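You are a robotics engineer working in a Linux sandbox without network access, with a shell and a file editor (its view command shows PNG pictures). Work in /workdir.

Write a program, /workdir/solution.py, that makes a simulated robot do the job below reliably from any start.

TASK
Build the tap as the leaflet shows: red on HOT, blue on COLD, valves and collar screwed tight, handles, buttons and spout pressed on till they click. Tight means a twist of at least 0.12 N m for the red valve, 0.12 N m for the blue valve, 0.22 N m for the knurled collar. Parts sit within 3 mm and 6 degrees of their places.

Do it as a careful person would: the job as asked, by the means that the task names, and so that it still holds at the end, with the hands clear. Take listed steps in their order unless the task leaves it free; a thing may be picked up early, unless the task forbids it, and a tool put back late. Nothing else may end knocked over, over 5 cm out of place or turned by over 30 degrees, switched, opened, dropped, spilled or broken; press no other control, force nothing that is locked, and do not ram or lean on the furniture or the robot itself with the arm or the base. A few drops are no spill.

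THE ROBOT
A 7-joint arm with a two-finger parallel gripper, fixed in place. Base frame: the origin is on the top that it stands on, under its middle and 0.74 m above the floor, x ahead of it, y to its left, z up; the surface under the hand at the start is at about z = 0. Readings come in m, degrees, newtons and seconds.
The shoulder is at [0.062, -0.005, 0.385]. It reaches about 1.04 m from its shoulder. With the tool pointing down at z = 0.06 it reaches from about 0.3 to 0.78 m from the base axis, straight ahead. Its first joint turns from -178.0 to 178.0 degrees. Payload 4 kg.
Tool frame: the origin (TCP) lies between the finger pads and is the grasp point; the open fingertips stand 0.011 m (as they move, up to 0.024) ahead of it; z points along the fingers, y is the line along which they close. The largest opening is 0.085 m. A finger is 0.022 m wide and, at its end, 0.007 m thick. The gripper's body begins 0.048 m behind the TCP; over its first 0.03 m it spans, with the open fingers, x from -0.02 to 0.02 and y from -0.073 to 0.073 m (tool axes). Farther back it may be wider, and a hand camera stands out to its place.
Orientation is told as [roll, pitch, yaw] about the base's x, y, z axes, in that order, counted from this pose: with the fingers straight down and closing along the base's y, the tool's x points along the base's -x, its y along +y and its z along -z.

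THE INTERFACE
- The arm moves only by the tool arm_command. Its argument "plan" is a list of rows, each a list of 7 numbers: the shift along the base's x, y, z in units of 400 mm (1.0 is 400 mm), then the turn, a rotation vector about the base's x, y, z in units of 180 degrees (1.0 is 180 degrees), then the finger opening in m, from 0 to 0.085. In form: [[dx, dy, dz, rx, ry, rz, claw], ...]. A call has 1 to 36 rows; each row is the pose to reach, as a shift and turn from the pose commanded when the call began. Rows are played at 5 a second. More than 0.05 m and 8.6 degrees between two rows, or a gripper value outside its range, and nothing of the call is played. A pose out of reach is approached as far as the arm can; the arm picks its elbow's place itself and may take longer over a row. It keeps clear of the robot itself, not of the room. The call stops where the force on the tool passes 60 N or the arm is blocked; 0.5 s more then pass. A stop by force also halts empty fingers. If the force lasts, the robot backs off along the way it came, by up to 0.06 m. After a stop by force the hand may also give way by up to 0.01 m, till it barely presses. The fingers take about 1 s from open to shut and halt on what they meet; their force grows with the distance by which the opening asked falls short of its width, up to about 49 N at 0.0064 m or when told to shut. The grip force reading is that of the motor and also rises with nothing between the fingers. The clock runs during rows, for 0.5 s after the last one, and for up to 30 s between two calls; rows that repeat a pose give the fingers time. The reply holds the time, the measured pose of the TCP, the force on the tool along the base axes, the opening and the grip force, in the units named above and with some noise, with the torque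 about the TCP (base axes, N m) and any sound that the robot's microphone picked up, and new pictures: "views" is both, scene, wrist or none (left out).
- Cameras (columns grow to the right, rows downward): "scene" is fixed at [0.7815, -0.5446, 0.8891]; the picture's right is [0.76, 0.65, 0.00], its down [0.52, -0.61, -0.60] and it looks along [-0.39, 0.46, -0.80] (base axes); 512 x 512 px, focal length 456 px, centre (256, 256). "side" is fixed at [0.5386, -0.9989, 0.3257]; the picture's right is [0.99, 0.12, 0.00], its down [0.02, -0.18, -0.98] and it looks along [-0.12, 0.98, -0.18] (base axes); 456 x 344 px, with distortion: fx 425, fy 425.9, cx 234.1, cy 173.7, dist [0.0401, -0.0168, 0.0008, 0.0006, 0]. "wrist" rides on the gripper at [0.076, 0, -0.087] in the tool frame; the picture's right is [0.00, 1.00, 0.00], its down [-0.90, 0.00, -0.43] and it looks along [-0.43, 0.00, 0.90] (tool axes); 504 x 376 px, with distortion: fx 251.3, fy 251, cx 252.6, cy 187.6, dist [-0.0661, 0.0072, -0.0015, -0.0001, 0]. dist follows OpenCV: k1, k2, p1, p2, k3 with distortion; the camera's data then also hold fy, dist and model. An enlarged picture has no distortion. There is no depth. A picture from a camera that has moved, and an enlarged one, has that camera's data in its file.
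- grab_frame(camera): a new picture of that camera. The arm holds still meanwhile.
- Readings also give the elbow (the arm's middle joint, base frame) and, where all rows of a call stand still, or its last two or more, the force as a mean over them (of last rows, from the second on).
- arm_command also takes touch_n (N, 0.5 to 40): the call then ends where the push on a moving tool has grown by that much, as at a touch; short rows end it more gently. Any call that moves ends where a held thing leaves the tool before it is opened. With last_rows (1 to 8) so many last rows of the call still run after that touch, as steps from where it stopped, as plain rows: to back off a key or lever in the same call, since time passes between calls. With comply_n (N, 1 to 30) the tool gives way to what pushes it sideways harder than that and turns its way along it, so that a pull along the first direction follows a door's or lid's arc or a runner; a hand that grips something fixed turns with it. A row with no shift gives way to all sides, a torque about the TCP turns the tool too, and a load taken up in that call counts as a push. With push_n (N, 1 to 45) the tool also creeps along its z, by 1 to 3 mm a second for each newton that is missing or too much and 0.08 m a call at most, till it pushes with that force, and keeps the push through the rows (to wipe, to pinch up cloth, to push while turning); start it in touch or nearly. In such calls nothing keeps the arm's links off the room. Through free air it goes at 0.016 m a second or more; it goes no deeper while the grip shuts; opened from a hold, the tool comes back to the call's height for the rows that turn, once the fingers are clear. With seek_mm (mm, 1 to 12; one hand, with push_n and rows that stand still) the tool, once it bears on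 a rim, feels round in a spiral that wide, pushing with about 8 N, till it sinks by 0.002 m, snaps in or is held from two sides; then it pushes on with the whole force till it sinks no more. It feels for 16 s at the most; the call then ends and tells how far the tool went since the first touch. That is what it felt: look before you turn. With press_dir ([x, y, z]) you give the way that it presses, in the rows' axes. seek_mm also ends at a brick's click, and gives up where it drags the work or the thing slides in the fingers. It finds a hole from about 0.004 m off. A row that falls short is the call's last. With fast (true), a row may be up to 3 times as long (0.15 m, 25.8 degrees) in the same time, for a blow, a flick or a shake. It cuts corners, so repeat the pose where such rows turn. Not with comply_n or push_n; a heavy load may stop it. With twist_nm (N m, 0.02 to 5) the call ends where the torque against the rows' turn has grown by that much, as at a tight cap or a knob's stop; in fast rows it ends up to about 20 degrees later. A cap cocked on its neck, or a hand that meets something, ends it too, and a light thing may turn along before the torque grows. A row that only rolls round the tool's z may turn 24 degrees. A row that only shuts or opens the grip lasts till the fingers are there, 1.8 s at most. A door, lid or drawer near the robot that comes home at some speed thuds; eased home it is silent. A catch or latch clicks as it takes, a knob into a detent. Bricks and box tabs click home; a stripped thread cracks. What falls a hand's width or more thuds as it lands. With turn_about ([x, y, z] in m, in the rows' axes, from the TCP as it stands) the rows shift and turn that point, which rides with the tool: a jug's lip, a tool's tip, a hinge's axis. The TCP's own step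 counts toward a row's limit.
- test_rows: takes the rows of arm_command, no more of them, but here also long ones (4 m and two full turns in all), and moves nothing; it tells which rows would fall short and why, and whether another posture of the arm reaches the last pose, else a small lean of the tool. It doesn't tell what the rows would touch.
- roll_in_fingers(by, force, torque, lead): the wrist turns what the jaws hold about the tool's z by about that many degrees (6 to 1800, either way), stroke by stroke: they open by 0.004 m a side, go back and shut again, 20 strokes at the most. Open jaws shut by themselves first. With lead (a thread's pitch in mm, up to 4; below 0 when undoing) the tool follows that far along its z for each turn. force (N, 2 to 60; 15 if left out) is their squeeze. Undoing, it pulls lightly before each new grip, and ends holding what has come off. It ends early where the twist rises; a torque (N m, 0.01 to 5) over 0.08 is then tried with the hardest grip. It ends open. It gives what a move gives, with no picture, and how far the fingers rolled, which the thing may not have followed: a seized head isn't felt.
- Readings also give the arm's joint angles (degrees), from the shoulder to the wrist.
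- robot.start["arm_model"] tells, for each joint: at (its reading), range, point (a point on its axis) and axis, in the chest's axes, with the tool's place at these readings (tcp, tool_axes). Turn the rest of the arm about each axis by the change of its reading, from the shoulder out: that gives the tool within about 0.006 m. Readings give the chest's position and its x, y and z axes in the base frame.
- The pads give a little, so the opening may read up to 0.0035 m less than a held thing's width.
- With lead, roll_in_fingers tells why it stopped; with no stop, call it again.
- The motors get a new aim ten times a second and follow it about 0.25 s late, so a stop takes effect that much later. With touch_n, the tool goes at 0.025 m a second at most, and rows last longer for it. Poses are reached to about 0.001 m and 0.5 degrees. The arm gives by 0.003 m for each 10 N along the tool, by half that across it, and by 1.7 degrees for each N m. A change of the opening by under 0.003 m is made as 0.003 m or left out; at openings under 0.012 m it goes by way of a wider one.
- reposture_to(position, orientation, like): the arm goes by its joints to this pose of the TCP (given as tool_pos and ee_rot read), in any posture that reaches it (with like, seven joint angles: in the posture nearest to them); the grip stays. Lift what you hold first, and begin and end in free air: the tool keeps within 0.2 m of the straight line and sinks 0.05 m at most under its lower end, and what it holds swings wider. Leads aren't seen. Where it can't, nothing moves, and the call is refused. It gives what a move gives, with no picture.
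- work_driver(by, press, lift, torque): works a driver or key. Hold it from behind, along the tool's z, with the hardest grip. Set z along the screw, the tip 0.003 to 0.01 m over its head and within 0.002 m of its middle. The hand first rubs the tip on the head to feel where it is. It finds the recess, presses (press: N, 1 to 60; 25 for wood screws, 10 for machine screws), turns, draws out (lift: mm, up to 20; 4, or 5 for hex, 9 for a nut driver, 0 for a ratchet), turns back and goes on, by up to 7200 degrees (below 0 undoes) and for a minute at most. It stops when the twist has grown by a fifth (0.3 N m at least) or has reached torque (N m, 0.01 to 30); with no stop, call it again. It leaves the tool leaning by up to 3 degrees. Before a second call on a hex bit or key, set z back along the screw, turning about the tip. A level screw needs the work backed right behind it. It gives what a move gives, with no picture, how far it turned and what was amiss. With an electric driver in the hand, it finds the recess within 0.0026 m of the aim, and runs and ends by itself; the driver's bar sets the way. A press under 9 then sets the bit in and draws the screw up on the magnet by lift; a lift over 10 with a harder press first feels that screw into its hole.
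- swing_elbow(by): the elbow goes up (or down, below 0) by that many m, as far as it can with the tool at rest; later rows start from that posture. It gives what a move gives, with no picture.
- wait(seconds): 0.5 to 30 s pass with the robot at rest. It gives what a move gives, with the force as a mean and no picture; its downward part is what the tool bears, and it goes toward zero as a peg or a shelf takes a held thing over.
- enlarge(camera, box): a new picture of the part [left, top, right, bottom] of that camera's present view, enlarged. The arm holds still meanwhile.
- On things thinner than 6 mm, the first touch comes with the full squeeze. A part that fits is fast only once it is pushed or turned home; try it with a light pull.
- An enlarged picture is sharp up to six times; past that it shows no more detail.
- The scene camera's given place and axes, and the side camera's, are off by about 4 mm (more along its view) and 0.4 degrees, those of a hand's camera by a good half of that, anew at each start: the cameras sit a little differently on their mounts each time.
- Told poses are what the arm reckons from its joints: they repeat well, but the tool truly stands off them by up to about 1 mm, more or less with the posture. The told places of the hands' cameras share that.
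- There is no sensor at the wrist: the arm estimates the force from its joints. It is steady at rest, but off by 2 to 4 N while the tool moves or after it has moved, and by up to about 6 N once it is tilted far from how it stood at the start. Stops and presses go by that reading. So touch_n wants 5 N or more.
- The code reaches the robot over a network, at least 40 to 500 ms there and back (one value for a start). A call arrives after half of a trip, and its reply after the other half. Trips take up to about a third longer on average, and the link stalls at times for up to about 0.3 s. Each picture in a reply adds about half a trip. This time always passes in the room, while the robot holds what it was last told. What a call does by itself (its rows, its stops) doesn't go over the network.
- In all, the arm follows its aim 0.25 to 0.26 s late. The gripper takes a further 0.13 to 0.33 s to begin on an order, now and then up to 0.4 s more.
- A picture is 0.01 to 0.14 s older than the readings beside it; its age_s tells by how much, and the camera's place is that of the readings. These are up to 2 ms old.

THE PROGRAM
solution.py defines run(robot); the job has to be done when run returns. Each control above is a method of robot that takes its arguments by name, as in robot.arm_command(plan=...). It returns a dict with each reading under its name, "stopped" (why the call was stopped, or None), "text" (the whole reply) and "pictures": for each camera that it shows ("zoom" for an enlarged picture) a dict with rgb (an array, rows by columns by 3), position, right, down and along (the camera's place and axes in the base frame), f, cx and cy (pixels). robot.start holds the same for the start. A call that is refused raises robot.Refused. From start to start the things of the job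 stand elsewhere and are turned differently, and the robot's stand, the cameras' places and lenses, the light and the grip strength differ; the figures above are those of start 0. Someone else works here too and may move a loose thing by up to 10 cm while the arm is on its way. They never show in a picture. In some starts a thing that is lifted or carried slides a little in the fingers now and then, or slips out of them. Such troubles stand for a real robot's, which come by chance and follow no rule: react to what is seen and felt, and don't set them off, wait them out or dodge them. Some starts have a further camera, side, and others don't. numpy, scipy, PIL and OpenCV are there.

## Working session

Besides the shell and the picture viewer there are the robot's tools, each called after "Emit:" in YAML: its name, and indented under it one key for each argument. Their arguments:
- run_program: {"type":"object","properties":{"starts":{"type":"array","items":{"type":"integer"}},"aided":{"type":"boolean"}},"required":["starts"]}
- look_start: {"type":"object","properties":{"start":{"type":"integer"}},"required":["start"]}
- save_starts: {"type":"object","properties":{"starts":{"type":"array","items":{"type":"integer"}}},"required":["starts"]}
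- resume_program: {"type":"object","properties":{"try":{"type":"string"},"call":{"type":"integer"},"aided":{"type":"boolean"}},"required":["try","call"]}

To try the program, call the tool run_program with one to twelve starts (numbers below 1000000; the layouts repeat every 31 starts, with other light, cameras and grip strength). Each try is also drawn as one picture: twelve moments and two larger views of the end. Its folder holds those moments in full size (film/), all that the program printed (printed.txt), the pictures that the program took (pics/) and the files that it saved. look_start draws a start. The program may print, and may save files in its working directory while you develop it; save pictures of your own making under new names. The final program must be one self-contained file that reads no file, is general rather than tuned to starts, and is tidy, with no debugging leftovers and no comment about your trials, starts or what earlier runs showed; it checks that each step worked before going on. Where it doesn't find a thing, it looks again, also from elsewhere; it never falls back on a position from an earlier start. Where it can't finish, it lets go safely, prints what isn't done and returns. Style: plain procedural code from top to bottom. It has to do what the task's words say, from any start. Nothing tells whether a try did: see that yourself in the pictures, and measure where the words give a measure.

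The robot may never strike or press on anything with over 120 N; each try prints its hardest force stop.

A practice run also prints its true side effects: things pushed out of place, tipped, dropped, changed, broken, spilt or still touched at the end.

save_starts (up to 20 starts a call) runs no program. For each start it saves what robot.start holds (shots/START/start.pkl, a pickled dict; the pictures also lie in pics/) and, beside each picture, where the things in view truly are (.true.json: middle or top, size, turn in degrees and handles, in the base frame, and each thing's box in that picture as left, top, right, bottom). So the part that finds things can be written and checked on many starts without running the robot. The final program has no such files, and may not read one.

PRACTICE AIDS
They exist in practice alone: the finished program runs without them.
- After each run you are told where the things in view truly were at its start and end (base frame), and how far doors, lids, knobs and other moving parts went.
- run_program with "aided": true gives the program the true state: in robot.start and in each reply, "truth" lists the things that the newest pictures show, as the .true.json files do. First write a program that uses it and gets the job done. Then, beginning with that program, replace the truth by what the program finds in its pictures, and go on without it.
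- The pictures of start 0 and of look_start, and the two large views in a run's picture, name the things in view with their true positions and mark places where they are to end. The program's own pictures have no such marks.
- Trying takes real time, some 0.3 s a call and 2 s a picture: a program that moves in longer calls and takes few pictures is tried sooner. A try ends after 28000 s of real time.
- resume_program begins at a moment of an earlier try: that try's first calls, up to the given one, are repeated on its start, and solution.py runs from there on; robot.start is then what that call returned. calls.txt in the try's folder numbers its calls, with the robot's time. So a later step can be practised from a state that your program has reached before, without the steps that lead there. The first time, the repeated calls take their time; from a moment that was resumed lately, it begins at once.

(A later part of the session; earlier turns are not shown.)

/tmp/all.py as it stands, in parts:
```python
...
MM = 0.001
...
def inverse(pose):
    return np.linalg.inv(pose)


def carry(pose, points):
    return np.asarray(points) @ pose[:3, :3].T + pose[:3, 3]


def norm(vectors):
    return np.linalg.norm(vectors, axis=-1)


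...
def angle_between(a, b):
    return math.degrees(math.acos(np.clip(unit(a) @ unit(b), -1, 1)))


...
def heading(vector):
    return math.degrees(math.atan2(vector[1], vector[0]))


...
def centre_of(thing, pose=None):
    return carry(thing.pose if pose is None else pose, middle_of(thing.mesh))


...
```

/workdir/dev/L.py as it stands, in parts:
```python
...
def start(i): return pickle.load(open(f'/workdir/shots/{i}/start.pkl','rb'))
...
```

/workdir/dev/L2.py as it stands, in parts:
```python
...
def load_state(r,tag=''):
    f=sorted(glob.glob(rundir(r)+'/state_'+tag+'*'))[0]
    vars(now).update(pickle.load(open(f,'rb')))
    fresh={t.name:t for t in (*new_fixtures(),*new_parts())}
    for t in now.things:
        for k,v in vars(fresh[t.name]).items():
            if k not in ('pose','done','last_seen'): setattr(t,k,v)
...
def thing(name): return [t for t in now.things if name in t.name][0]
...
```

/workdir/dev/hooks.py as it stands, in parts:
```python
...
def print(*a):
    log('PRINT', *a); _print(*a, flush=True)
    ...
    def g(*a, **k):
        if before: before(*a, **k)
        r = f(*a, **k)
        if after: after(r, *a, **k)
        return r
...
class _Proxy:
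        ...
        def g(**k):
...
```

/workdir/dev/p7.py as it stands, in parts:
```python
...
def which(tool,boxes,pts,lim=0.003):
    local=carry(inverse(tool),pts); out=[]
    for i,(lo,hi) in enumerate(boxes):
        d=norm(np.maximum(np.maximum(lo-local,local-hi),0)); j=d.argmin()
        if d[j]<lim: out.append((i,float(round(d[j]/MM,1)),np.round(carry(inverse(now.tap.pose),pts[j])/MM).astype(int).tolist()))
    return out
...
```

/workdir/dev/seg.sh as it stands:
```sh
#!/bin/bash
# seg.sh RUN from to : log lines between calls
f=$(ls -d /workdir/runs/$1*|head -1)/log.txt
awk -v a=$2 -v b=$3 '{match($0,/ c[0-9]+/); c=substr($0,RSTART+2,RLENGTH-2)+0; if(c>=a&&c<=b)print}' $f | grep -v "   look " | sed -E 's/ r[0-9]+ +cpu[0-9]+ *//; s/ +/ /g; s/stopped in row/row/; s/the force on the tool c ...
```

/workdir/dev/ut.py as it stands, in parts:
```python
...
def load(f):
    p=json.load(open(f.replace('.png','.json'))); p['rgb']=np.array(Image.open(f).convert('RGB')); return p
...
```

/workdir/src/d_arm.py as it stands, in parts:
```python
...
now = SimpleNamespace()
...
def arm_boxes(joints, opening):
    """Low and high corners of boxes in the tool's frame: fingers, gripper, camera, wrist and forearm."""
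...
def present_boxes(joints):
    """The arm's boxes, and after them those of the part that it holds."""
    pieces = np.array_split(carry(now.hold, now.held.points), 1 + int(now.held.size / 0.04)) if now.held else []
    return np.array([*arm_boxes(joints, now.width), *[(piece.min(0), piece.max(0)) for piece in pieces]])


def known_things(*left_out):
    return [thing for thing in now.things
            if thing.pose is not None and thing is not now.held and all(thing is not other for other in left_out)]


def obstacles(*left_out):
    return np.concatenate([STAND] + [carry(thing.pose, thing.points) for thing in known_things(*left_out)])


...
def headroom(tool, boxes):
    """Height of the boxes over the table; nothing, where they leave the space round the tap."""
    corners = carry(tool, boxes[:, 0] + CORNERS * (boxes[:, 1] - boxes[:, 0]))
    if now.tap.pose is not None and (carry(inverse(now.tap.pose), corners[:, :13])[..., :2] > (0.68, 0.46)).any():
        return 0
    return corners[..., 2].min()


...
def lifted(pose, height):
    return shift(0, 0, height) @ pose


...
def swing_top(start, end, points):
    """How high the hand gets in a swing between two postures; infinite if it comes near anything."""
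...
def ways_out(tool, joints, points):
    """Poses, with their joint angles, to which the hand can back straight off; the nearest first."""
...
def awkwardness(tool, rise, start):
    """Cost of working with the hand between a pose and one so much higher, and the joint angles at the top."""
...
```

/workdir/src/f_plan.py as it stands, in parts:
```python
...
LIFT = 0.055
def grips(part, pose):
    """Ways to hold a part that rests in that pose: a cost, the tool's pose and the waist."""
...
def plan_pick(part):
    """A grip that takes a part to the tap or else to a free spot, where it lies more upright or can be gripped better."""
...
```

```bash
cd /workdir; dev/seg.sh 032_start11 47 70 220; dev/seg.sh 032_start10 151 176 200
```

```text
[ 47 c47 ] fit #31 c47 edges 0.81 moved [0.5 0.3 0. ] [ 0.2 -0.4 0.7]
[ 47 c47 ] like wrist red valve on HOT 0.81 (-283.4 82.9 12.4 | yaw 138.7 tilt 89.9)
[ 47 c47 ] find_in wrist missing: []
[ 47 c47 ] KNOWN tap (array([0.525 , 0.1847, 0.0407]), 45.1, '(0.0 -0.0 0.0 | yaw -0.0 tilt 0.0)')
[ 47 c47 ] KNOWN leaflet (array([0.286 , 0.3672, 0.1304]), 54.3, '(-39.9 298.0 -0.5 | yaw 9.3 tilt 0.2)')
[ 47 c47 ] KNOWN rack (array([ 0.4943, -0.0226, 0.0077]), 45.1, '(-168.4 -124.5 0.2 | yaw -0.0 tilt 0.9)')
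[ 47 c47 ] KNOWN holder (array([0.3088, 0.0417, 0.016 ]), 44.5, '(-254.0 52.1 0.5 | yaw -0.5 tilt 0.0)')
[ 47 c47 ] KNOWN red valve on HOT (array([0.2644, 0.0706, 0.012 ]), -176.3, '(-283.4 82.9 12.4 | yaw 138.7 tilt 89.9)')
[ 47 c47 ] KNOWN blue valve on COLD (array([0.6617, 0.0794, 0.0118]), 34.9, '(26.9 -143.5 12.4 | yaw -10.2 tilt 90.6)')
[ 47 c47 ] KNOWN shroud on HOT (array([0.5432, 0.3537, 0.0099]), 5.8, '(132.4 106.5 0.1 | yaw -39.3 tilt 0.4)')
[ 47 c47 ] KNOWN shroud on COLD (array([0.4431, 0.2458, 0.0099]), -3.6, '(-14.7 101.2 0.2 | yaw -48.7 tilt 0.3)')
[ 47 c47 ] KNOWN red handle on HOT (array([0.6945, 0.3136, 0.0109]), 63.1, '(211.0 -28.9 0.0 | yaw 18.1 tilt 0.2)')
[ 47 c47 ] KNOWN blue handle on COLD (array([0.8911, 0.4322, 0.0105]), 19.9, '(433.8 -84.4 -0.4 | yaw -25.2 tilt 0.2)')
[ 47 c47 ] KNOWN red button on HOT (array([0.7172, 0.1759, 0.0079]), 3.0, '(129.5 -142.3 0.2 | yaw -42.0 tilt 0.1)')
[ 47 c47 ] KNOWN blue button on COLD (array([0.5633, 0.0845, 0.0079]), 3.3, '(-43.9 -97.8 0.3 | yaw -41.8 tilt 0.1)')
[ 47 c47 ] KNOWN liner (array([ 0.3309, -0.1139, 0.0157]), 2.9, '(-348.5 -73.4 0.6 | yaw -42.1 tilt 0.4)')
[ 47 c47 ] KNOWN collar (array([0.8608, 0.2306, 0.0115]), -7.3, '(269.4 -205.2 -0.5 | yaw -52.4 tilt 1.5)')
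[ 47 c47 ] KNOWN spout (array([0.3472, 0.0029, 0.0769]), 44.5, '(-254.0 52.1 3.6 | yaw -0.5 tilt 2.9)')
[ 47 c47 ] === install red valve on HOT
[ 47 c47 ] plan red valve on HOT NO GRIP
[ 51 c48 ] . arm_c 1 (105.6 102.7 292.2 | yaw -9.7 tilt 0.1) w0.0 F [0.4 2. 0.5] J [36 41 1 68 -1 71 0] 
[ 51 c48 ] route 2
[ 54 c49 ] . repos 0 (-260.9 104.0 145.0 | yaw 14.9 tilt 39.7) w0.0 F [-0.8 1.8 -1.7] J [ 39 45 1 118 16 56 8] 
[ 55 c50 ] . arm_c 1 (-260.5 103.9 104.9 | yaw 14.9 tilt 40.0) w0.0 F [ 1. 1.3 -1.7] J [ 39 51 1 117 16 51 7] 
[ 56 c51 ] . arm_c 2 (-260.3 103.1 59.9 | yaw 14.9 tilt 40.0) w0.0 F [ 0.2 0.9 -1.9] J [ 40 58 2 115 17 46 5] 
[ 58 c52 ] . arm_c 8 (-260.8 103.4 49.8 | yaw 14.9 tilt 39.8) w0.0 F [-0.2 2.7 0.1] J [ 40 59 2 115 17 45 5] {'touch_n': 6} >> row 8: TOUCH
[ 59 c53 ] . arm_c 1 (-260.6 103.4 49.8 | yaw 14.9 tilt 39.9) w0.0 F [-0.2 3. 4.9] J [ 40 59 2 115 17 45 5] 
[ 63 c54 ] . arm_c 13 (-298.2 139.4 49.6 | yaw 14.9 tilt 40.3) w0.0 F [-3.1 1.1 4. ] J [ 44 59 1 122 16 39 0] {'touch_n': 20} 
[ 64 c55 ] . arm_c 3 (-295.6 139.2 102.9 | yaw 14.9 tilt 39.7) w0.0 F [ 0.7 1.8 -2.8] J [ 43 50 0 124 15 45 2] 
[ 64 c55 ] PIN red valve on HOT [-300. 139. 13.]
[ 66 c56 ] . arm_c 1 (-295.9 139.2 102.6 | yaw 14.9 tilt 39.8) w84.8 F [ 0.4 1.6 -2.6] J [ 43 50 0 124 15 45 2] 
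[ 66 c56 ] route 3
[ 68 c57 ] . arm_c 2 (-294.7 138.7 181.2 | yaw 14.9 tilt 39.5) w84.8 F [ 1.2 3.6 -1.3] J [ 42 38 -2 124 14 57 5] 
[ 68 c57 ] route 3
[ 71 c58 ] . repos 0 (-91.5 33.1 150.3 | yaw 33.6 tilt 16.3) w84.8 F [0.4 0.3 0.1] J [ 30 33 0 126 49 17 2] 
[ 74 c59 ] . repos 0 (-0.8 96.3 219.9 | yaw 67.3 tilt 34.7) w84.8 F [ 0.4 -0.2 -0.6] J [ 15 27 -2 127 88 -22 -3] 
[ 77 c60 ] . repos 0 (-119.4 99.6 180.3 | yaw 85.2 tilt 27.8) w84.8 F [ 0.8 1.7 -1.1] J [ 4 30 0 129 124 -34 -6] 
[ 79 c61 ] . repos 0 (-293.1 98.7 166.8 | yaw 99.4 tilt 29.7) w84.8 F [-0.4 3.4 -1.4] J [ -6 33 2 131 159 -45 -9] 
[ 80 c62 ] . arm_c 1 (-294.2 98.4 166.7 | yaw 99.4 tilt 29.7) w84.8 F [-0.8 3.2 -1.5] J [ -6 33 2 131 159 -45 -8] 
[ 80 c62 ] TRUE red valve [-294.5 131.4 12.5] yaw -223 tilt 90
[ 80 c63 ] route None
[ 80 c63 ] PRINT red valve on HOT: there is no clear way for the arm
[ 82 c64 ] . arm_c 3 (-294.0 98.2 246.7 | yaw 99.3 tilt 29.5) w84.8 F [-1.4 2.6 -1.5] J [ -4 20 5 127 163 -61 -15] 
[ 82 c64 ] FIND AGAIN red valve on HOT
[ 82 c66 ] match red valve on HOT 0.68 (-316.3 111.4 12.5 | yaw 134.9 tilt 90.0)
[ 82 c66 ] PIN red valve on HOT [-296. 131. 12.]
[ 84 c67 ] . arm_c 3 (-291.4 89.6 166.1 | yaw 97.5 tilt 30.3) w84.8 F [-1.2 1.8 -0.2] J [ -7 34 3 130 159 -46 -9] 
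[ 84 c68 ] route None
[ 84 c68 ] PRINT red valve on HOT: there is no clear way for the arm
[ 87 c69 ] . arm_c 2 (-291.1 89.6 246.4 | yaw 97.4 tilt 30.0) w84.8 F [ 0.7 3.2 -0.9] J [ -5 21 5 126 163 -62 -15] 
[ 87 c69 ] FIND AGAIN red valve on HOT
[ 458 c151] fit #65 c151 edges 0.73 moved [ 0.3 0.3 -0. ] [0. 0. 0.]
[ 458 c151] fit #66 c151 edges 0.84 moved [ 0. -0. 0.3] [0.2 0. 0.4]
[ 458 c151] like wrist blue valve on COLD 0.84 (90.0 -0.2 50.9 | yaw 164.3 tilt 0.4)
[ 458 c151] fit #67 c151 edges 0.84 moved [-0.2 -0.3 -1.9] [ 0.4 -0.1 0.6]
[ 458 c151] like wrist blue valve on COLD 0.84 (89.9 -0.0 51.7 | yaw 164.4 tilt 0.6)
[ 458 c151] fit #68 c151 edges 0.82 moved [0.2 0.3 2.5] [-0. 0.1 0.5]
[ 458 c151] like wrist blue valve on COLD 0.82 (90.0 -0.5 50.1 | yaw 164.4 tilt 0.2)
[ 458 c151] INSPECT blue valve on COLD (90.0 0.2 50.9 | yaw 164.3 tilt 0.4)
[ 458 c151] === end blue valve on COLD True
[ 458 c151] === install shroud on HOT
[ 458 c151] plan shroud on HOT tool (-117.4 113.9 28.5 | yaw 152.2 tilt 15.0) camup 0.26 width 0.037 open 0.053 J [-38. 62. 0. 68. 15. 39. -45.] 
[ 461 c152] . arm_c 1 (89.7 -0.7 156.0 | yaw 102.9 tilt 0.0) w53.2 F [-1.3 -0.7 1. ] J [-10 44 28 97 -27 46 -71] 
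[ 461 c152] route 2
[ 463 c153] . arm_c 2 (89.7 -0.7 196.4 | yaw 103.0 tilt 0.0) w53.2 F [-1.3 1. 0. ] J [ -9 40 30 95 -25 51 -73] 
[ 463 c153] route 2
[ 466 c154] . repos 0 (-117.8 112.8 83.2 | yaw 152.2 tilt 14.9) w53.2 F [-0.7 1. 1.6] J [-37 62 1 68 13 39 -44] 
[ 467 c155] . arm_c 1 (-117.6 113.7 83.4 | yaw 152.1 tilt 15.0) w53.2 F [-0.8 0.4 1. ] J [-38 62 1 68 13 39 -44] 
[ 467 c155] TRUE valve shroud [296.8 208. 10.9] yaw -245 tilt 0
[ 467 c155] TRUE valve shroud [-121.5 115.6 10.9] yaw -194 tilt 0
[ 467 c156] fit #69 c156 edges 0.76 moved [ 0. 0.7 -1.5] [ 0.1 -0.4 0.3]
[ 467 c156] like wrist shroud on HOT 0.76 (-121.5 116.4 -0.6 | yaw -129.7 tilt 0.5)
[ 469 c157] . arm_c 1 (-118.4 114.9 58.7 | yaw 155.4 tilt 15.1) w53.2 F [-1.6 1.9 0.8] J [-38 64 1 69 14 35 -41] 
[ 471 c158] . arm_c 1 (-116.3 114.0 56.4 | yaw 155.4 tilt 15.1) w53.2 F [-1.3 0.9 1.2] J [-38 64 1 69 14 35 -41] 
[ 472 c159] . arm_c 1 (-116.7 114.0 56.9 | yaw 155.4 tilt 15.1) w53.2 F [-1.2 1. 1.3] J [-38 64 1 69 14 35 -41] 
[ 474 c160] . arm_c 6 (-117.3 114.5 26.7 | yaw 155.4 tilt 15.1) w53.2 F [-1.8 0.5 1.3] J [-38 67 1 69 13 32 -42] {'touch_n': 12} 
[ 475 c161] . arm_c 1 (-117.3 114.6 26.9 | yaw 155.4 tilt 15.1) w0.0 F [-2. 0.3 1.7] J [-38 67 1 69 13 32 -42] 
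[ 477 c162] . arm_c 1 (-117.2 114.4 27.2 | yaw 155.4 tilt 15.1) w53.2 F [-2.1 -0.1 0.9] J [-38 67 1 69 13 32 -42] 
[ 479 c163] . arm_c 2 (-117.1 114.5 82.0 | yaw 155.3 tilt 15.1) w53.2 F [-1.1 0.2 1.8] J [-38 61 1 70 13 37 -40] 
[ 479 c163] PRINT shroud on HOT: the fingers did not close on it
[ 479 c163] plan shroud on HOT tool (-117.3 114.3 27.0 | yaw 155.4 tilt 15.0) camup 0.26 width 0.037 open 0.053 J [-39. 61. 0. 69. 13. 37. -41.] 
[ 480 c164] . arm_c 1 (-117.1 114.3 82.0 | yaw 155.4 tilt 15.1) w53.2 F [-1.1 0.2 1.8] J [-38 62 1 70 13 37 -40] 
[ 480 c164] TRUE valve shroud [296.8 208. 10.9] yaw -245 tilt 0
[ 480 c164] TRUE valve shroud [-72.8 89.2 10.9] yaw -194 tilt 0
[ 480 c165] fit #70 c165 edges 0.06 moved [-0.5 -0.3 0.2] [ 0.2 -0.1 -0.1]
[ 480 c165] like wrist shroud on HOT 0.06 (-113.1 115.2 -0.4 | yaw -135.8 tilt 0.4)
[ 480 c165] PRINT shroud on HOT: it is not where it was
[ 482 c166] . arm_c 3 (-116.5 114.2 161.9 | yaw 155.4 tilt 15.1) w53.2 F [0.1 1.3 1.2] J [-39 54 -2 68 14 45 -40] 
[ 483 c167] . arm_c 1 (-116.8 114.0 162.1 | yaw 155.4 tilt 15.2) w85.0 F [0. 1.3 1.5] J [-39 54 -2 68 14 45 -40] 
[ 483 c167] FIND AGAIN shroud on HOT
[ 483 c167] TRUE valve shroud [296.8 208. 10.9] yaw -245 tilt 0
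[ 483 c167] TRUE valve shroud [-72.8 89.2 10.9] yaw -194 tilt 0
[ 483 c168] TRUE valve shroud [296.8 208. 10.9] yaw -245 tilt 0
[ 483 c168] TRUE valve shroud [-72.8 89.2 10.9] yaw -194 tilt 0
[ 483 c169] match shroud on HOT 0.81 (-73.7 89.5 0.9 | yaw -135.2 tilt 0.0)
[ 483 c169] PIN shroud on HOT [-74. 89. 11.]
[ 483 c169] route 2
[ 488 c170] . repos 0 (-107.3 85.8 154.3 | yaw -175.0 tilt 0.1) w85.0 F [-1.3 -0.4 1.9] J [-40 63 0 48 0 69 0] 
[ 489 c171] . arm_c 1 (-107.8 86.9 155.5 | yaw -175.0 tilt 0.1) w85.0 F [-1. 0.2 1.7] J [-40 63 0 48 0 69 0] 
[ 489 c171] TRUE valve shroud [296.8 208. 10.9] yaw -245 tilt 0
[ 489 c171] TRUE valve shroud [-72.8 89.2 10.9] yaw -194 tilt 0
[ 489 c172] route 2
[ 495 c173] . repos 0 (-70.6 54.6 154.8 | yaw -85.1 tilt 0.2) w85.0 F [-0.9 0.6 1.3] J [-37 58 -2 60 2 62 86] 
[ 496 c174] . arm_c 1 (-70.8 55.4 155.5 | yaw -85.1 tilt 0.2) w85.0 F [-0.8 0.9 1.4] J [-38 58 -2 60 2 62 86] 
[ 496 c174] TRUE valve shroud [296.8 208. 10.9] yaw -245 tilt 0
[ 496 c174] TRUE valve shroud [-72.8 89.2 10.9] yaw -194 tilt 0
[ 496 c175] fit #72 c172 edges 0.82 moved [ 0.4 0.2 -0.7] [ 0.4 -2.8 1. ]
[ 496 c175] like wrist shroud on HOT 0.82 (-72.9 89.9 0.2 | yaw -130.2 tilt 0.2)
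[ 496 c175] fit #74 c172 edges 0.45 moved [-0.9 0.3 -5.8] [ 0.1 5.2 -0.3]
[ 496 c175] like wrist shroud on HOT 0.45 (-73.0 89.8 15.0 | yaw -129.5 tilt 178.8)
[ 496 c175] fit #76 c172 edges 0.82 moved [ 0.4 0.2 -1.9] [ 4.7 -16.3 -1.2]
[ 496 c175] like wrist shroud on HOT 0.82 (-72.9 90.0 0.2 | yaw -39.1 tilt 0.4)
[ 496 c175] fit #78 c172 edges 0.28 moved [-0.3 -0.7 -1.9] [ 0.3 -6.8 2.3]
[ 496 c175] like wrist shroud on HOT 0.28 (-73.0 85.2 18.3 | yaw -175.5 tilt 143.7)
[ 496 c175] fit #80 c172 edges 0.51 moved [ 0.9 -0.7 -0.1] [-7.2 -9.5 1.1]
[ 496 c175] like wrist shroud on HOT 0.51 (-70.5 90.8 -0.3 | yaw -104.4 tilt 10.3)
[ 496 c175] PINNED shroud on HOT (array([-72.9, 90. , 10.2]), '(-72.9 90.0 0.2 | yaw -39.1 tilt 0.4)') TRUE valve shroud [-72.8 89.2 10.9] yaw -194 tilt 0
[ 496 c175] plan shroud on HOT tool (-72.2 94.6 27.7 | yaw -99.1 tilt 15.0) camup 0.26 width 0.037 open 0.053 J [-47. 63. 0. 66. -19. 51. 96.] 
[ 505 c176] . arm_c 1 (-70.8 55.2 155.2 | yaw -85.1 tilt 0.2) w53.2 F [-0.9 1. 1.3] J [-38 58 -2 60 2 62 86] 
[ 505 c176] route 2
```

```bash
cd /workdir; ls shots/0 shots/0/pics; cat > dev/lay.py <<'EOF'
exec(open('/workdir/dev/L2.py').read())
import collections
for s in range(16):
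    tr={}
    fs=sorted(glob.glob('/workdir/shots/%d/pics/*.true.json'%s))
    things=[]
    for f in fs:
        j=json.load(open(f))
        if s==0 and f==fs[0]: print(json.dumps(j)[:1500])
        for t in (j if isinstance(j,list) else j.get('things',[])):
            if not any(u['name']==t['name'] and norm(np.array(u['centre'])-t['centre'])<0.005 for u in things): things.append(t)
    print(s,[(t['name'],np.round(t['centre'][:2],2).tolist(),round(t['yaw'])) for t in things if any(w in t['name'] for w in('leaflet','swan','body','board','rack','tap'))])
EOF
python dev/lay.py
```

```text
shots/0:
pics
start.pkl

shots/0/pics:
000_scene.json
000_scene.png
000_scene.true.json
000_side.json
000_side.png
000_side.true.json
000_wrist.json
000_wrist.png
000_wrist.true.json
{"time_s": 0.0, "things": [{"name": "valve shroud", "centre": [0.418, -0.153, 0.01], "size": [0.037, 0.037, 0.02], "yaw": -159.0, "tilt": 0, "foot_top_z": [0.0, 0.02], "box": [237, 287, 253, 305]}, {"name": "valve shroud", "centre": [0.288, -0.113, 0.01], "size": [0.037, 0.037, 0.02], "yaw": -117.0, "tilt": 0, "foot_top_z": [0.0, 0.02], "box": [207, 247, 223, 264]}, {"name": "white spout liner", "centre": [0.334, -0.201, 0.016], "size": [0.032, 0.032, 0.031], "yaw": -24.0, "tilt": 0, "foot_top_z": [0.0, 0.031], "box": [195, 278, 210, 296]}, {"name": "red valve", "centre": [0.366, 0.033, 0.012], "size": [0.028, 0.024, 0.056], "yaw": -64.0, "tilt": 99, "foot_top_z": [-0.004, 0.029], "box": [268, 229, 291, 241]}, {"name": "red cross handle", "centre": [0.722, -0.199, 0.011], "size": [0.058, 0.058, 0.022], "yaw": 116.0, "tilt": 0, "foot_top_z": [0.0, 0.022], "box": [333, 384, 363, 414]}, {"name": "red index button", "centre": [0.493, 0.077, 0.008], "size": [0.019, 0.019, 0.016], "yaw": -177.0, "tilt": 0, "foot_top_z":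 [0.0, 0.016], "box": [327, 247, 336, 256]}, {"name": "blue valve", "centre": [0.319, 0.221, 0.012], "size": [0.028, 0.024, 0.056], "yaw": 71.0, "tilt": 90, "foot_top_z": [0.0, 0.024], "box": [300, 179, 316, 192]}, {"name": "blue cross handle", "centre": [0.528, -0.276, 0.011], "size": [0.058, 0.058, 0.022], "yaw": 23.0, "tilt": 0, "foot_top_z": [0.0, 0.022], "box": [232, 352, 260, 379]}, {"name": "blue index button", "centre": [0.61, -0.218, 0.008], "size": [0.019, 
0 [('swan neck spout', [0.32, 0.11], -45), ('leaflet', [0.74, 0.11], -33)]
1 [('swan neck spout', [0.15, 0.31], 0)]
2 [('swan neck spout', [0.28, -0.14], 45), ('leaflet', [0.32, 0.24], 45)]
3 [('swan neck spout', [0.35, -0.07], 45)]
4 [('swan neck spout', [0.15, 0.21], 0), ('leaflet', [0.34, 0.51], 15)]
5 [('swan neck spout', [0.68, 0.24], -135), ('leaflet', [0.72, -0.16], -131)]
6 [('swan neck spout', [0.74, -0.39], 135), ('leaflet', [0.34, -0.45], 147)]
7 [('swan neck spout', [0.31, -0.1], 45), ('leaflet', [0.33, 0.34], 32)]
8 [('swan neck spout', [0.75, 0.31], -135)]
9 [('swan neck spout', [0.32, 0.11], -45), ('leaflet', [0.72, 0.14], -41)]
10 [('swan neck spout', [0.74, -0.46], 135)]
11 [('swan neck spout', [0.35, 0.0], 45)]
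12 [('swan neck spout', [0.35, 0.21], 0)]
13 [('swan neck spout', [0.74, -0.46], 135)]
14 [('swan neck spout', [0.31, -0.03], 45)]
15 [('swan neck spout', [0.31, 0.04], 45)]
```

```bash
cd /workdir; cat > dev/lay.py <<'EOF'
exec(open('/workdir/dev/L2.py').read())
seen={}
for d in sorted(glob.glob('/workdir/runs/*')):
    if glob.glob(d+'/state_00_*'): seen[int(d.split('start')[1])]=os.path.basename(d)
for s,r in sorted(seen.items()):
    load_state(r,'00')
    I=inverse(now.tap.pose)
    f=lambda t: None if t.pose is None else (*np.round(carry(I,centre_of(t))[:2]/MM).astype(int).tolist(),round(heading((I@t.pose)[:,0])))
    print(s,r,'tap',np.round(now.tap.pose[:2,3],3),round(heading(now.tap.pose[:,0])),'base in tap',np.round(I[:2,3]/MM),'leaf',f(now.leaflet),'rack',f(now.rack),'hold',f(now.holder))
    print('      ',[f(p)[:2] for p in now.parts[:-1] if p.pose is not None])
    print('      r',[round(float(norm(centre_of(p)[:2])),2) for p in now.parts if p.pose is not None])
EOF
python dev/lay.py
```

```text
0 027_start0 tap [ 0.504 -0.062] -45 base in tap [-401. -312.] leaf (43, 292, 12) rack (-168, -125, 180) hold (-252, 52, -1)
       [(-164, -30), (-331, 73), (4, -123), (-116, -187), (252, 59), (169, -132), (-105, 93), (186, -33), (-22, -216), (237, -56)]
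      r [0.37, 0.39, 0.45, 0.31, 0.75, 0.6, 0.5, 0.65, 0.39, 0.69, 0.34]
1 025_start1 tap [0.4   0.311] -1 base in tap [-397. -316.] leaf (61, 285, 2) rack (-170, -124, 0) hold (-253, 52, 0)
       [(-2, 67), (85, -79), (211, -53), (-146, 70), (153, 78), (168, -135), (-103, -69), (196, -217), (327, -139), (-33, -118)]
      r [0.55, 0.54, 0.66, 0.46, 0.68, 0.59, 0.38, 0.6, 0.74, 0.41, 0.34]
2 026_start2 tap [0.452 0.042] 45 base in tap [-350.  290.] leaf (38, 243, 0) rack (-168, -125, 0) hold (-253, 52, 0)
       [(-132, -262), (11, -94), (220, -128), (-125, -191), (308, -97), (233, -253), (256, 35), (-9, -173), (-31, 63), (363, 5)]
      r [0.59, 0.53, 0.71, 0.53, 0.76, 0.8, 0.66, 0.57, 0.39, 0.77, 0.31]
3 027_start3 tap [0.522 0.113] 45 base in tap [-449.  289.] leaf (-28, 311, -1) rack (-169, -125, 0) hold (-253, 52, 0)
       [(-141, -269), (-128, 78), (287, -285), (111, -68), (205, 107), (35, 119), (268, 42), (244, -47), (115, 114), (280, 117)]
      r [0.64, 0.38, 0.93, 0.66, 0.68, 0.51, 0.76, 0.77, 0.59, 0.75, 0.35]
4 032_start4 tap [0.397 0.209] 0 base in tap [-398. -209.] leaf (-66, 305, 15) rack (-170, -125, 0) hold (-254, 52, 0)
       [(26, 71), (-105, 107), (417, 56), (253, -108), (19, -257), (273, -233), (-65, -158), (331, -51), (253, -26), (328, 173)]
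      r [0.51, 0.43, 0.86, 0.66, 0.42, 0.67, 0.34, 0.75, 0.68, 0.82, 0.25]
5 027_start5 tap [0.501 0.063] -135 base in tap [ 397. -312.] leaf (9, 317, 4) rack (-170, -124, -180) hold (-247, 52, 0)
       [(166, -18), (-210, -166), (461, -15), (297, 163), (262, 39), (108, -194), (36, -91), (99, -120), (-145, 66), (15, 131)]
      r [0.37, 0.62, 0.3, 0.49, 0.38, 0.31, 0.42, 0.35, 0.66, 0.59, 0.72]
6 029_start6 tap [ 0.56  -0.219] 135 base in tap [550. 242.] leaf (-12, 326, 11) rack (-170, -125, 0) hold (-260, 47, 4)
       [(-30, 125), (-120, -270), (224, 40), (61, -91), (-37, -115), (189, -191), (-110, 71), (453, -85), (33, -179), (164, 113)]
      r [0.59, 0.84, 0.38, 0.59, 0.69, 0.56, 0.68, 0.34, 0.67, 0.41, 0.84]
7 029_start7 tap [0.489 0.079] 45 base in tap [-400.  291.] leaf (69, 302, -13) rack (-169, -124, 0) hold (-252, 52, 0)
       [(-23, -235), (-298, -147), (220, 17), (54, -231), (155, -80), (385, 56), (152, 90), (34, -176), (216, 83), (67, -82)]
      r [0.65, 0.45, 0.68, 0.69, 0.67, 0.82, 0.59, 0.64, 0.65, 0.6, 0.33]
8 029_start8 tap [0.571 0.135] -135 base in tap [ 496. -313.] leaf (-58, 303, -1) rack (-170, -124, -180) hold (-247, 53, 0)
       [(-111, 93), (-81, -208), (146, 118), (44, 91), (274, -16), (92, -173), (-8, -128), (43, -63), (-189, -10), (-16, -75)]
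      r [0.73, 0.59, 0.55, 0.61, 0.37, 0.43, 0.54, 0.52, 0.75, 0.57, 0.81]
9 032_start9 tap [ 0.501 -0.062] -45 base in tap [-399. -310.] leaf (6, 301, 5) rack (-170, -124, 180) hold (-255, 53, 0)
       [(-145, 74), (18, -102), (284, 183), (82, -138), (260, -269), (389, -38), (251, -33), (132, -75), (-293, 128), (-54, -205)]
      r [0.46, 0.47, 0.84, 0.51, 0.66, 0.83, 0.71, 0.58, 0.45, 0.36, 0.34]
10 032_start10 tap [ 0.558 -0.29 ] 135 base in tap [601. 187.] leaf (35, 275, -4) rack (-171, -125, 0) hold (-249, 51, 0)
       [(-129, -177), (-38, -157), (-121, 116), (298, 211), (45, -260), (155, -131), (-101, -316), (416, -103), (-16, -83), (301, -79)]
      r [0.82, 0.73, 0.73, 0.3, 0.71, 0.55, 0.86, 0.34, 0.67, 0.4, 0.87]
11 032_start11 tap [0.525 0.185] 45 base in tap [-502.  241.] leaf (-39, 298, 9) rack (-168, -125, 0) hold (-254, 52, -1)
       [(-265, 104), (22, -171), (132, 106), (-15, 101), (211, -29), (434, -84), (129, -142), (-44, -98), (-349, -73), (270, -205)]
      r [0.27, 0.67, 0.65, 0.51, 0.76, 0.99, 0.74, 0.57, 0.35, 0.89, 0.35]
```

```bash
cd /workdir; cat > dev/p9.py <<'EOF'
exec(open('/workdir/dev/p7.py').read().split('for f in')[0])
st=pickle.load(open('/workdir/shots/0/start.pkl','rb')); print([(j['range']) for j in st['arm_model']['joints']] if 'joints' in st['arm_model'] else st['arm_model'])
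def show(goal,j):
    pts=obstacles()
    for nm,pose,j in (('start',now.tool,now.joints),('goal',goal,j)):
        print(nm,np.round(j),'top',swing_top(j,j,pts),'head',headroom(pose,present_boxes(j)),which(pose,present_boxes(j),pts,0.02))
        for p,a in ways_out(pose,j,pts): print('   out',np.round(p[:3,3]-pose[:3,3],2),swing_top(a,a,pts),which(p,present_boxes(a),pts,0.02))
load_state('032_start10','03'); part=thing('shroud on COLD'); g=plan_pick(part); now.width=g.opening
show(lifted(part.pose@inverse(g.hold),LIFT),g.joints)
load_state('032_start11','00'); part=thing('red valve')
for t in known_things(part):
    d=norm(carry(t.pose,t.points)-centre_of(part)).min()
    if d<0.1: print('   near',t.name,round(d/MM))
others=obstacles(part); n=0
for extra,tool,place in grips(part,part.pose):
    if extra>place.cost: continue
    c,j=awkwardness(tool,LIFT,now.joints); J=j if j is not None else now.joints
    print('  w%.0f %.0f/%.1f awk %.1f head %.1f'%(place.width/MM,angle_between(tool[:3,2],-Z),tool[2,0],c,headroom(tool,arm_boxes(J,place.width))/MM),[(a,b) for a,b,_ in which(tool,arm_boxes(J,place.width+.006),others)])
EOF
python dev/p9.py | cut -c1-220
```

```text
{'at': [20.41, 35.09, 44.5, 91.04, -26.43, 64.83, -149.62], 'range': [[-175.0, 175.0], [-126.0, 126.0], [-175.0, 175.0], [2.0, 145.0], [-175.0, 175.0], [-117.0, 117.0], [-175.0, 175.0]], 'point': [[0.06, 0.0, -0.1283], [
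start [-30.  63.   6.  50.  -6.  67.  80.] top 0.13900875888568864 head 0.11843654561464342 []
   out [0.   0.   0.04] 0.1786999999999998 []
   out [0.   0.   0.08] 0.21870000000000028 []
   out [0.   0.   0.14] 0.2787000000000001 []
   out [0.  0.  0.2] 0.3387000000000002 []
goal [-92.  48.   0. 134. -67.  29.   4.] top inf head 0.05997527466840796 [(5, 17.8, [241, 213, 80]), (6, 6.6, [242, 234, 116]), (7, 2.1, [243, 246, 137]), (8, 2.1, [243, 246, 137]), (9, 18.4, [244, 259, 164])]
   near leaflet 75
   near holder 27
   near spout 43
  w28 0/-0.0 awk inf head 1.9 [(5, 2.6), (9, 0.0)]
  w28 15/0.3 awk inf head 1.9 [(5, 2.6)]
  w28 15/-0.3 awk inf head 1.9 [(4, 2.4), (5, 0.0), (6, 0.0), (7, 0.0), (8, 0.0), (9, 0.0)]
  w28 30/0.5 awk 2.0 head 1.9 [(9, 0.0)]
  w28 30/-0.5 awk inf head 1.9 [(4, 0.0), (5, 0.0), (6, 0.0), (7, 0.0), (8, 0.0), (9, 0.0)]
  w28 45/0.7 awk 3.0 head 1.9 [(5, 2.8), (8, 2.6), (9, 0.0), (12, 0.0)]
  w28 45/-0.7 awk 2.5 head 1.9 [(4, 0.0), (5, 0.0), (6, 0.0), (7, 0.0), (8, 0.0), (9, 0.0)]
  w28 60/0.9 awk 4.5 head 1.9 [(4, 2.8), (5, 2.7), (8, 0.0), (9, 0.0), (11, 2.6), (12, 0.0), (13, 0.0)]
  w28 0/0.0 awk inf head 1.9 [(1, 2.6), (9, 0.0)]
  w28 15/0.3 awk inf head 1.9 [(0, 2.4), (1, 0.0), (2, 0.0), (3, 0.0), (8, 0.0), (9, 0.0)]
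  w28 15/-0.3 awk inf head 1.9 [(1, 2.6), (9, 2.2)]
  w28 30/0.5 awk inf head 1.9 [(0, 0.0), (1, 0.0), (2, 0.0), (3, 0.0), (8, 0.0), (9, 0.0)]
  w28 30/-0.5 awk 1.5 head 1.9 [(10, 0.0), (11, 0.0)]
  w28 45/0.7 awk 2.8 head 1.9 [(0, 0.0), (1, 0.0), (2, 0.0), (3, 0.0), (8, 0.0), (9, 0.0)]
  w28 45/-0.7 awk 2.3 head 1.9 [(1, 2.8), (8, 2.6), (9, 0.0), (10, 0.0), (11, 0.0), (12, 0.0)]
  w28 60/0.9 awk 4.3 head 1.9 [(0, 0.0), (1, 0.0), (2, 0.0), (3, 0.0), (8, 0.0)]
  w56 0/-0.0 awk inf head 6.4 [(4, 0.0), (9, 0.0)]
  w56 15/0.3 awk inf head 6.4 [(4, 0.0), (5, 0.2), (6, 1.8), (7, 0.0), (8, 0.0), (9, 0.0)]
  w56 15/-0.3 awk inf head 6.4 [(4, 0.0), (12, 1.7)]
  w56 30/0.5 awk inf head 6.4 [(4, 0.0), (5, 0.0), (6, 0.0), (7, 0.0), (8, 0.0), (9, 0.0)]
  w56 30/-0.5 awk inf head 6.4 [(4, 0.0), (5, 2.7), (10, 0.0), (11, 0.0), (12, 0.0), (13, 0.0)]
  w56 45/0.7 awk inf head 6.4 [(4, 0.0), (5, 0.0), (6, 0.0), (7, 0.0), (8, 0.0), (9, 0.0)]
  w56 45/-0.7 awk inf head 6.4 [(4, 0.0), (9, 0.0), (10, 0.0), (11, 0.0), (12, 0.0), (13, 0.0), (14, 0.0)]
  w56 60/0.9 awk inf head -27.6 [(4, 0.0), (5, 0.0), (6, 0.0), (7, 0.0), (8, 0.0), (9, 0.0), (12, 0.0), (14, 0.0)]
  w56 0/0.0 awk inf head 6.4 [(0, 0.0), (9, 0.0), (13, 0.2), (14, 0.0)]
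  w56 15/0.3 awk inf head 6.4 [(0, 0.0), (12, 1.7), (13, 0.0), (14, 0.0)]
  w56 15/-0.3 awk 1.5 head 6.4 [(0, 0.0), (1, 0.2), (2, 1.8), (3, 0.0), (8, 0.0), (9, 0.0), (11, 2.0)]
  w56 30/0.5 awk inf head 6.4 [(0, 0.0), (1, 2.7), (12, 0.0), (13, 0.0)]
  w56 30/-0.5 awk 1.3 head 6.4 [(0, 0.0), (1, 0.0), (2, 0.0), (3, 0.0), (8, 0.0), (9, 0.0)]
  w56 45/0.7 awk inf head 6.4 [(0, 0.0), (9, 0.0), (12, 0.0), (13, 0.0)]
  w56 45/-0.7 awk 2.2 head 6.4 [(0, 0.0), (1, 0.0), (2, 0.0), (3, 0.0), (8, 0.0), (9, 0.0), (10, 2.0)]
  w56 60/0.9 awk inf head -27.6 [(0, 0.0), (9, 0.0), (12, 0.0), (13, 0.0), (14, 0.0)]
  w8 0/-0.0 awk inf head 3.0 [(9, 1.4)]
  w8 15/0.3 awk inf head 3.0 []
  w8 15/-0.3 awk inf head 3.0 [(7, 2.8), (8, 0.0), (9, 0.0)]
  w8 30/0.5 awk 2.0 head 3.0 [(9, 0.0)]
  w8 30/-0.5 awk inf head 3.0 [(6, 0.0), (7, 0.0), (8, 0.0), (9, 0.0)]
  w8 45/0.7 awk 3.1 head 3.0 [(8, 0.0), (9, 0.0), (12, 0.0)]
  w8 45/-0.7 awk 2.5 head 3.0 [(6, 0.0), (7, 0.0), (8, 0.0), (9, 0.0)]
  w8 60/0.9 awk 4.5 head 3.0 [(8, 0.0), (9, 0.0), (11, 0.0), (12, 0.0), (13, 0.0)]
  w8 0/0.0 awk inf head 3.0 [(9, 0.0)]
  w8 15/0.3 awk inf head 3.0 [(3, 2.8), (8, 0.0), (9, 0.0)]
  w8 15/-0.3 awk inf head 3.0 [(10, 0.0)]
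  w8 30/0.5 awk inf head 3.0 [(2, 0.0), (3, 0.0), (8, 0.0), (9, 0.0)]
  w8 30/-0.5 awk 1.4 head 3.0 [(9, 3.0), (10, 0.0), (11, 0.0)]
  w8 45/0.7 awk 2.8 head 3.0 [(2, 0.0), (3, 0.0), (8, 0.0), (9, 0.0)]
  w8 45/-0.7 awk 2.3 head 3.0 [(8, 0.0), (9, 0.0), (10, 0.0), (11, 0.0), (12, 0.0)]
  w8 60/0.9 awk 4.3 head 3.0 [(2, 0.0), (3, 0.0), (8, 0.0), (9, 0.0)]
  w19 0/-0.0 awk inf head 2.9 [(4, 0.0), (5, 0.0), (6, 0.0), (7, 0.0), (8, 0.0), (9, 0.0)]
  w19 15/0.3 awk inf head 2.9 [(4, 0.0), (5, 0.0), (6, 0.0), (7, 0.0), (8, 0.0), (9, 0.0)]
  w19 15/-0.3 awk inf head 2.9 [(4, 0.0), (5, 0.0), (6, 0.0), (7, 0.0), (8, 0.0), (9, 0.0)]
  w19 30/0.5 awk 2.0 head 2.9 [(4, 0.0), (5, 0.0), (6, 1.8)]
  w19 30/-0.5 awk inf head 2.9 [(4, 0.0), (5, 0.0), (6, 0.0), (7, 0.0), (8, 0.0), (9, 0.0)]
  w19 45/0.7 awk 3.0 head 2.9 [(4, 0.0), (5, 0.0), (6, 0.0), (9, 0.0), (12, 0.0)]
  w19 45/-0.7 awk 2.5 head 2.9 [(4, 0.0), (5, 0.0), (6, 0.0), (7, 0.0), (8, 3.0), (9, 0.0)]
  w19 60/0.9 awk 4.4 head 2.9 [(4, 0.0), (5, 0.0), (6, 0.0), (9, 0.0), (12, 0.0), (13, 0.0)]
  w19 0/0.0 awk inf head 2.9 [(0, 0.0), (1, 0.0), (2, 0.0), (3, 0.0), (8, 0.0), (9, 0.0)]
  w19 15/0.3 awk inf head 2.9 [(0, 0.0), (1, 0.0), (2, 0.0), (3, 0.0), (8, 0.0), (9, 0.0)]
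  w19 15/-0.3 awk inf head 2.9 [(0, 0.0), (1, 0.0), (2, 0.0), (3, 0.0), (8, 0.0), (9, 0.0)]
  w19 30/0.5 awk inf head 2.9 [(0, 0.0), (1, 0.0), (2, 0.0), (3, 0.0), (8, 0.0), (9, 0.0)]
  w19 30/-0.5 awk 1.6 head 2.9 [(0, 0.0), (1, 0.0), (2, 1.8), (10, 0.0), (11, 1.3)]
  w19 45/0.7 awk 2.9 head 2.9 [(0, 0.0), (1, 0.0), (2, 0.0), (3, 0.0), (8, 3.0)]
  w19 45/-0.7 awk 2.3 head 2.9 [(0, 0.0), (1, 0.0), (2, 0.0), (9, 2.3), (10, 0.0), (11, 0.0), (12, 0.0)]
  w19 60/0.9 awk 4.4 head 2.9 [(0, 0.0), (1, 0.0), (2, 0.0), (3, 0.6)]
```

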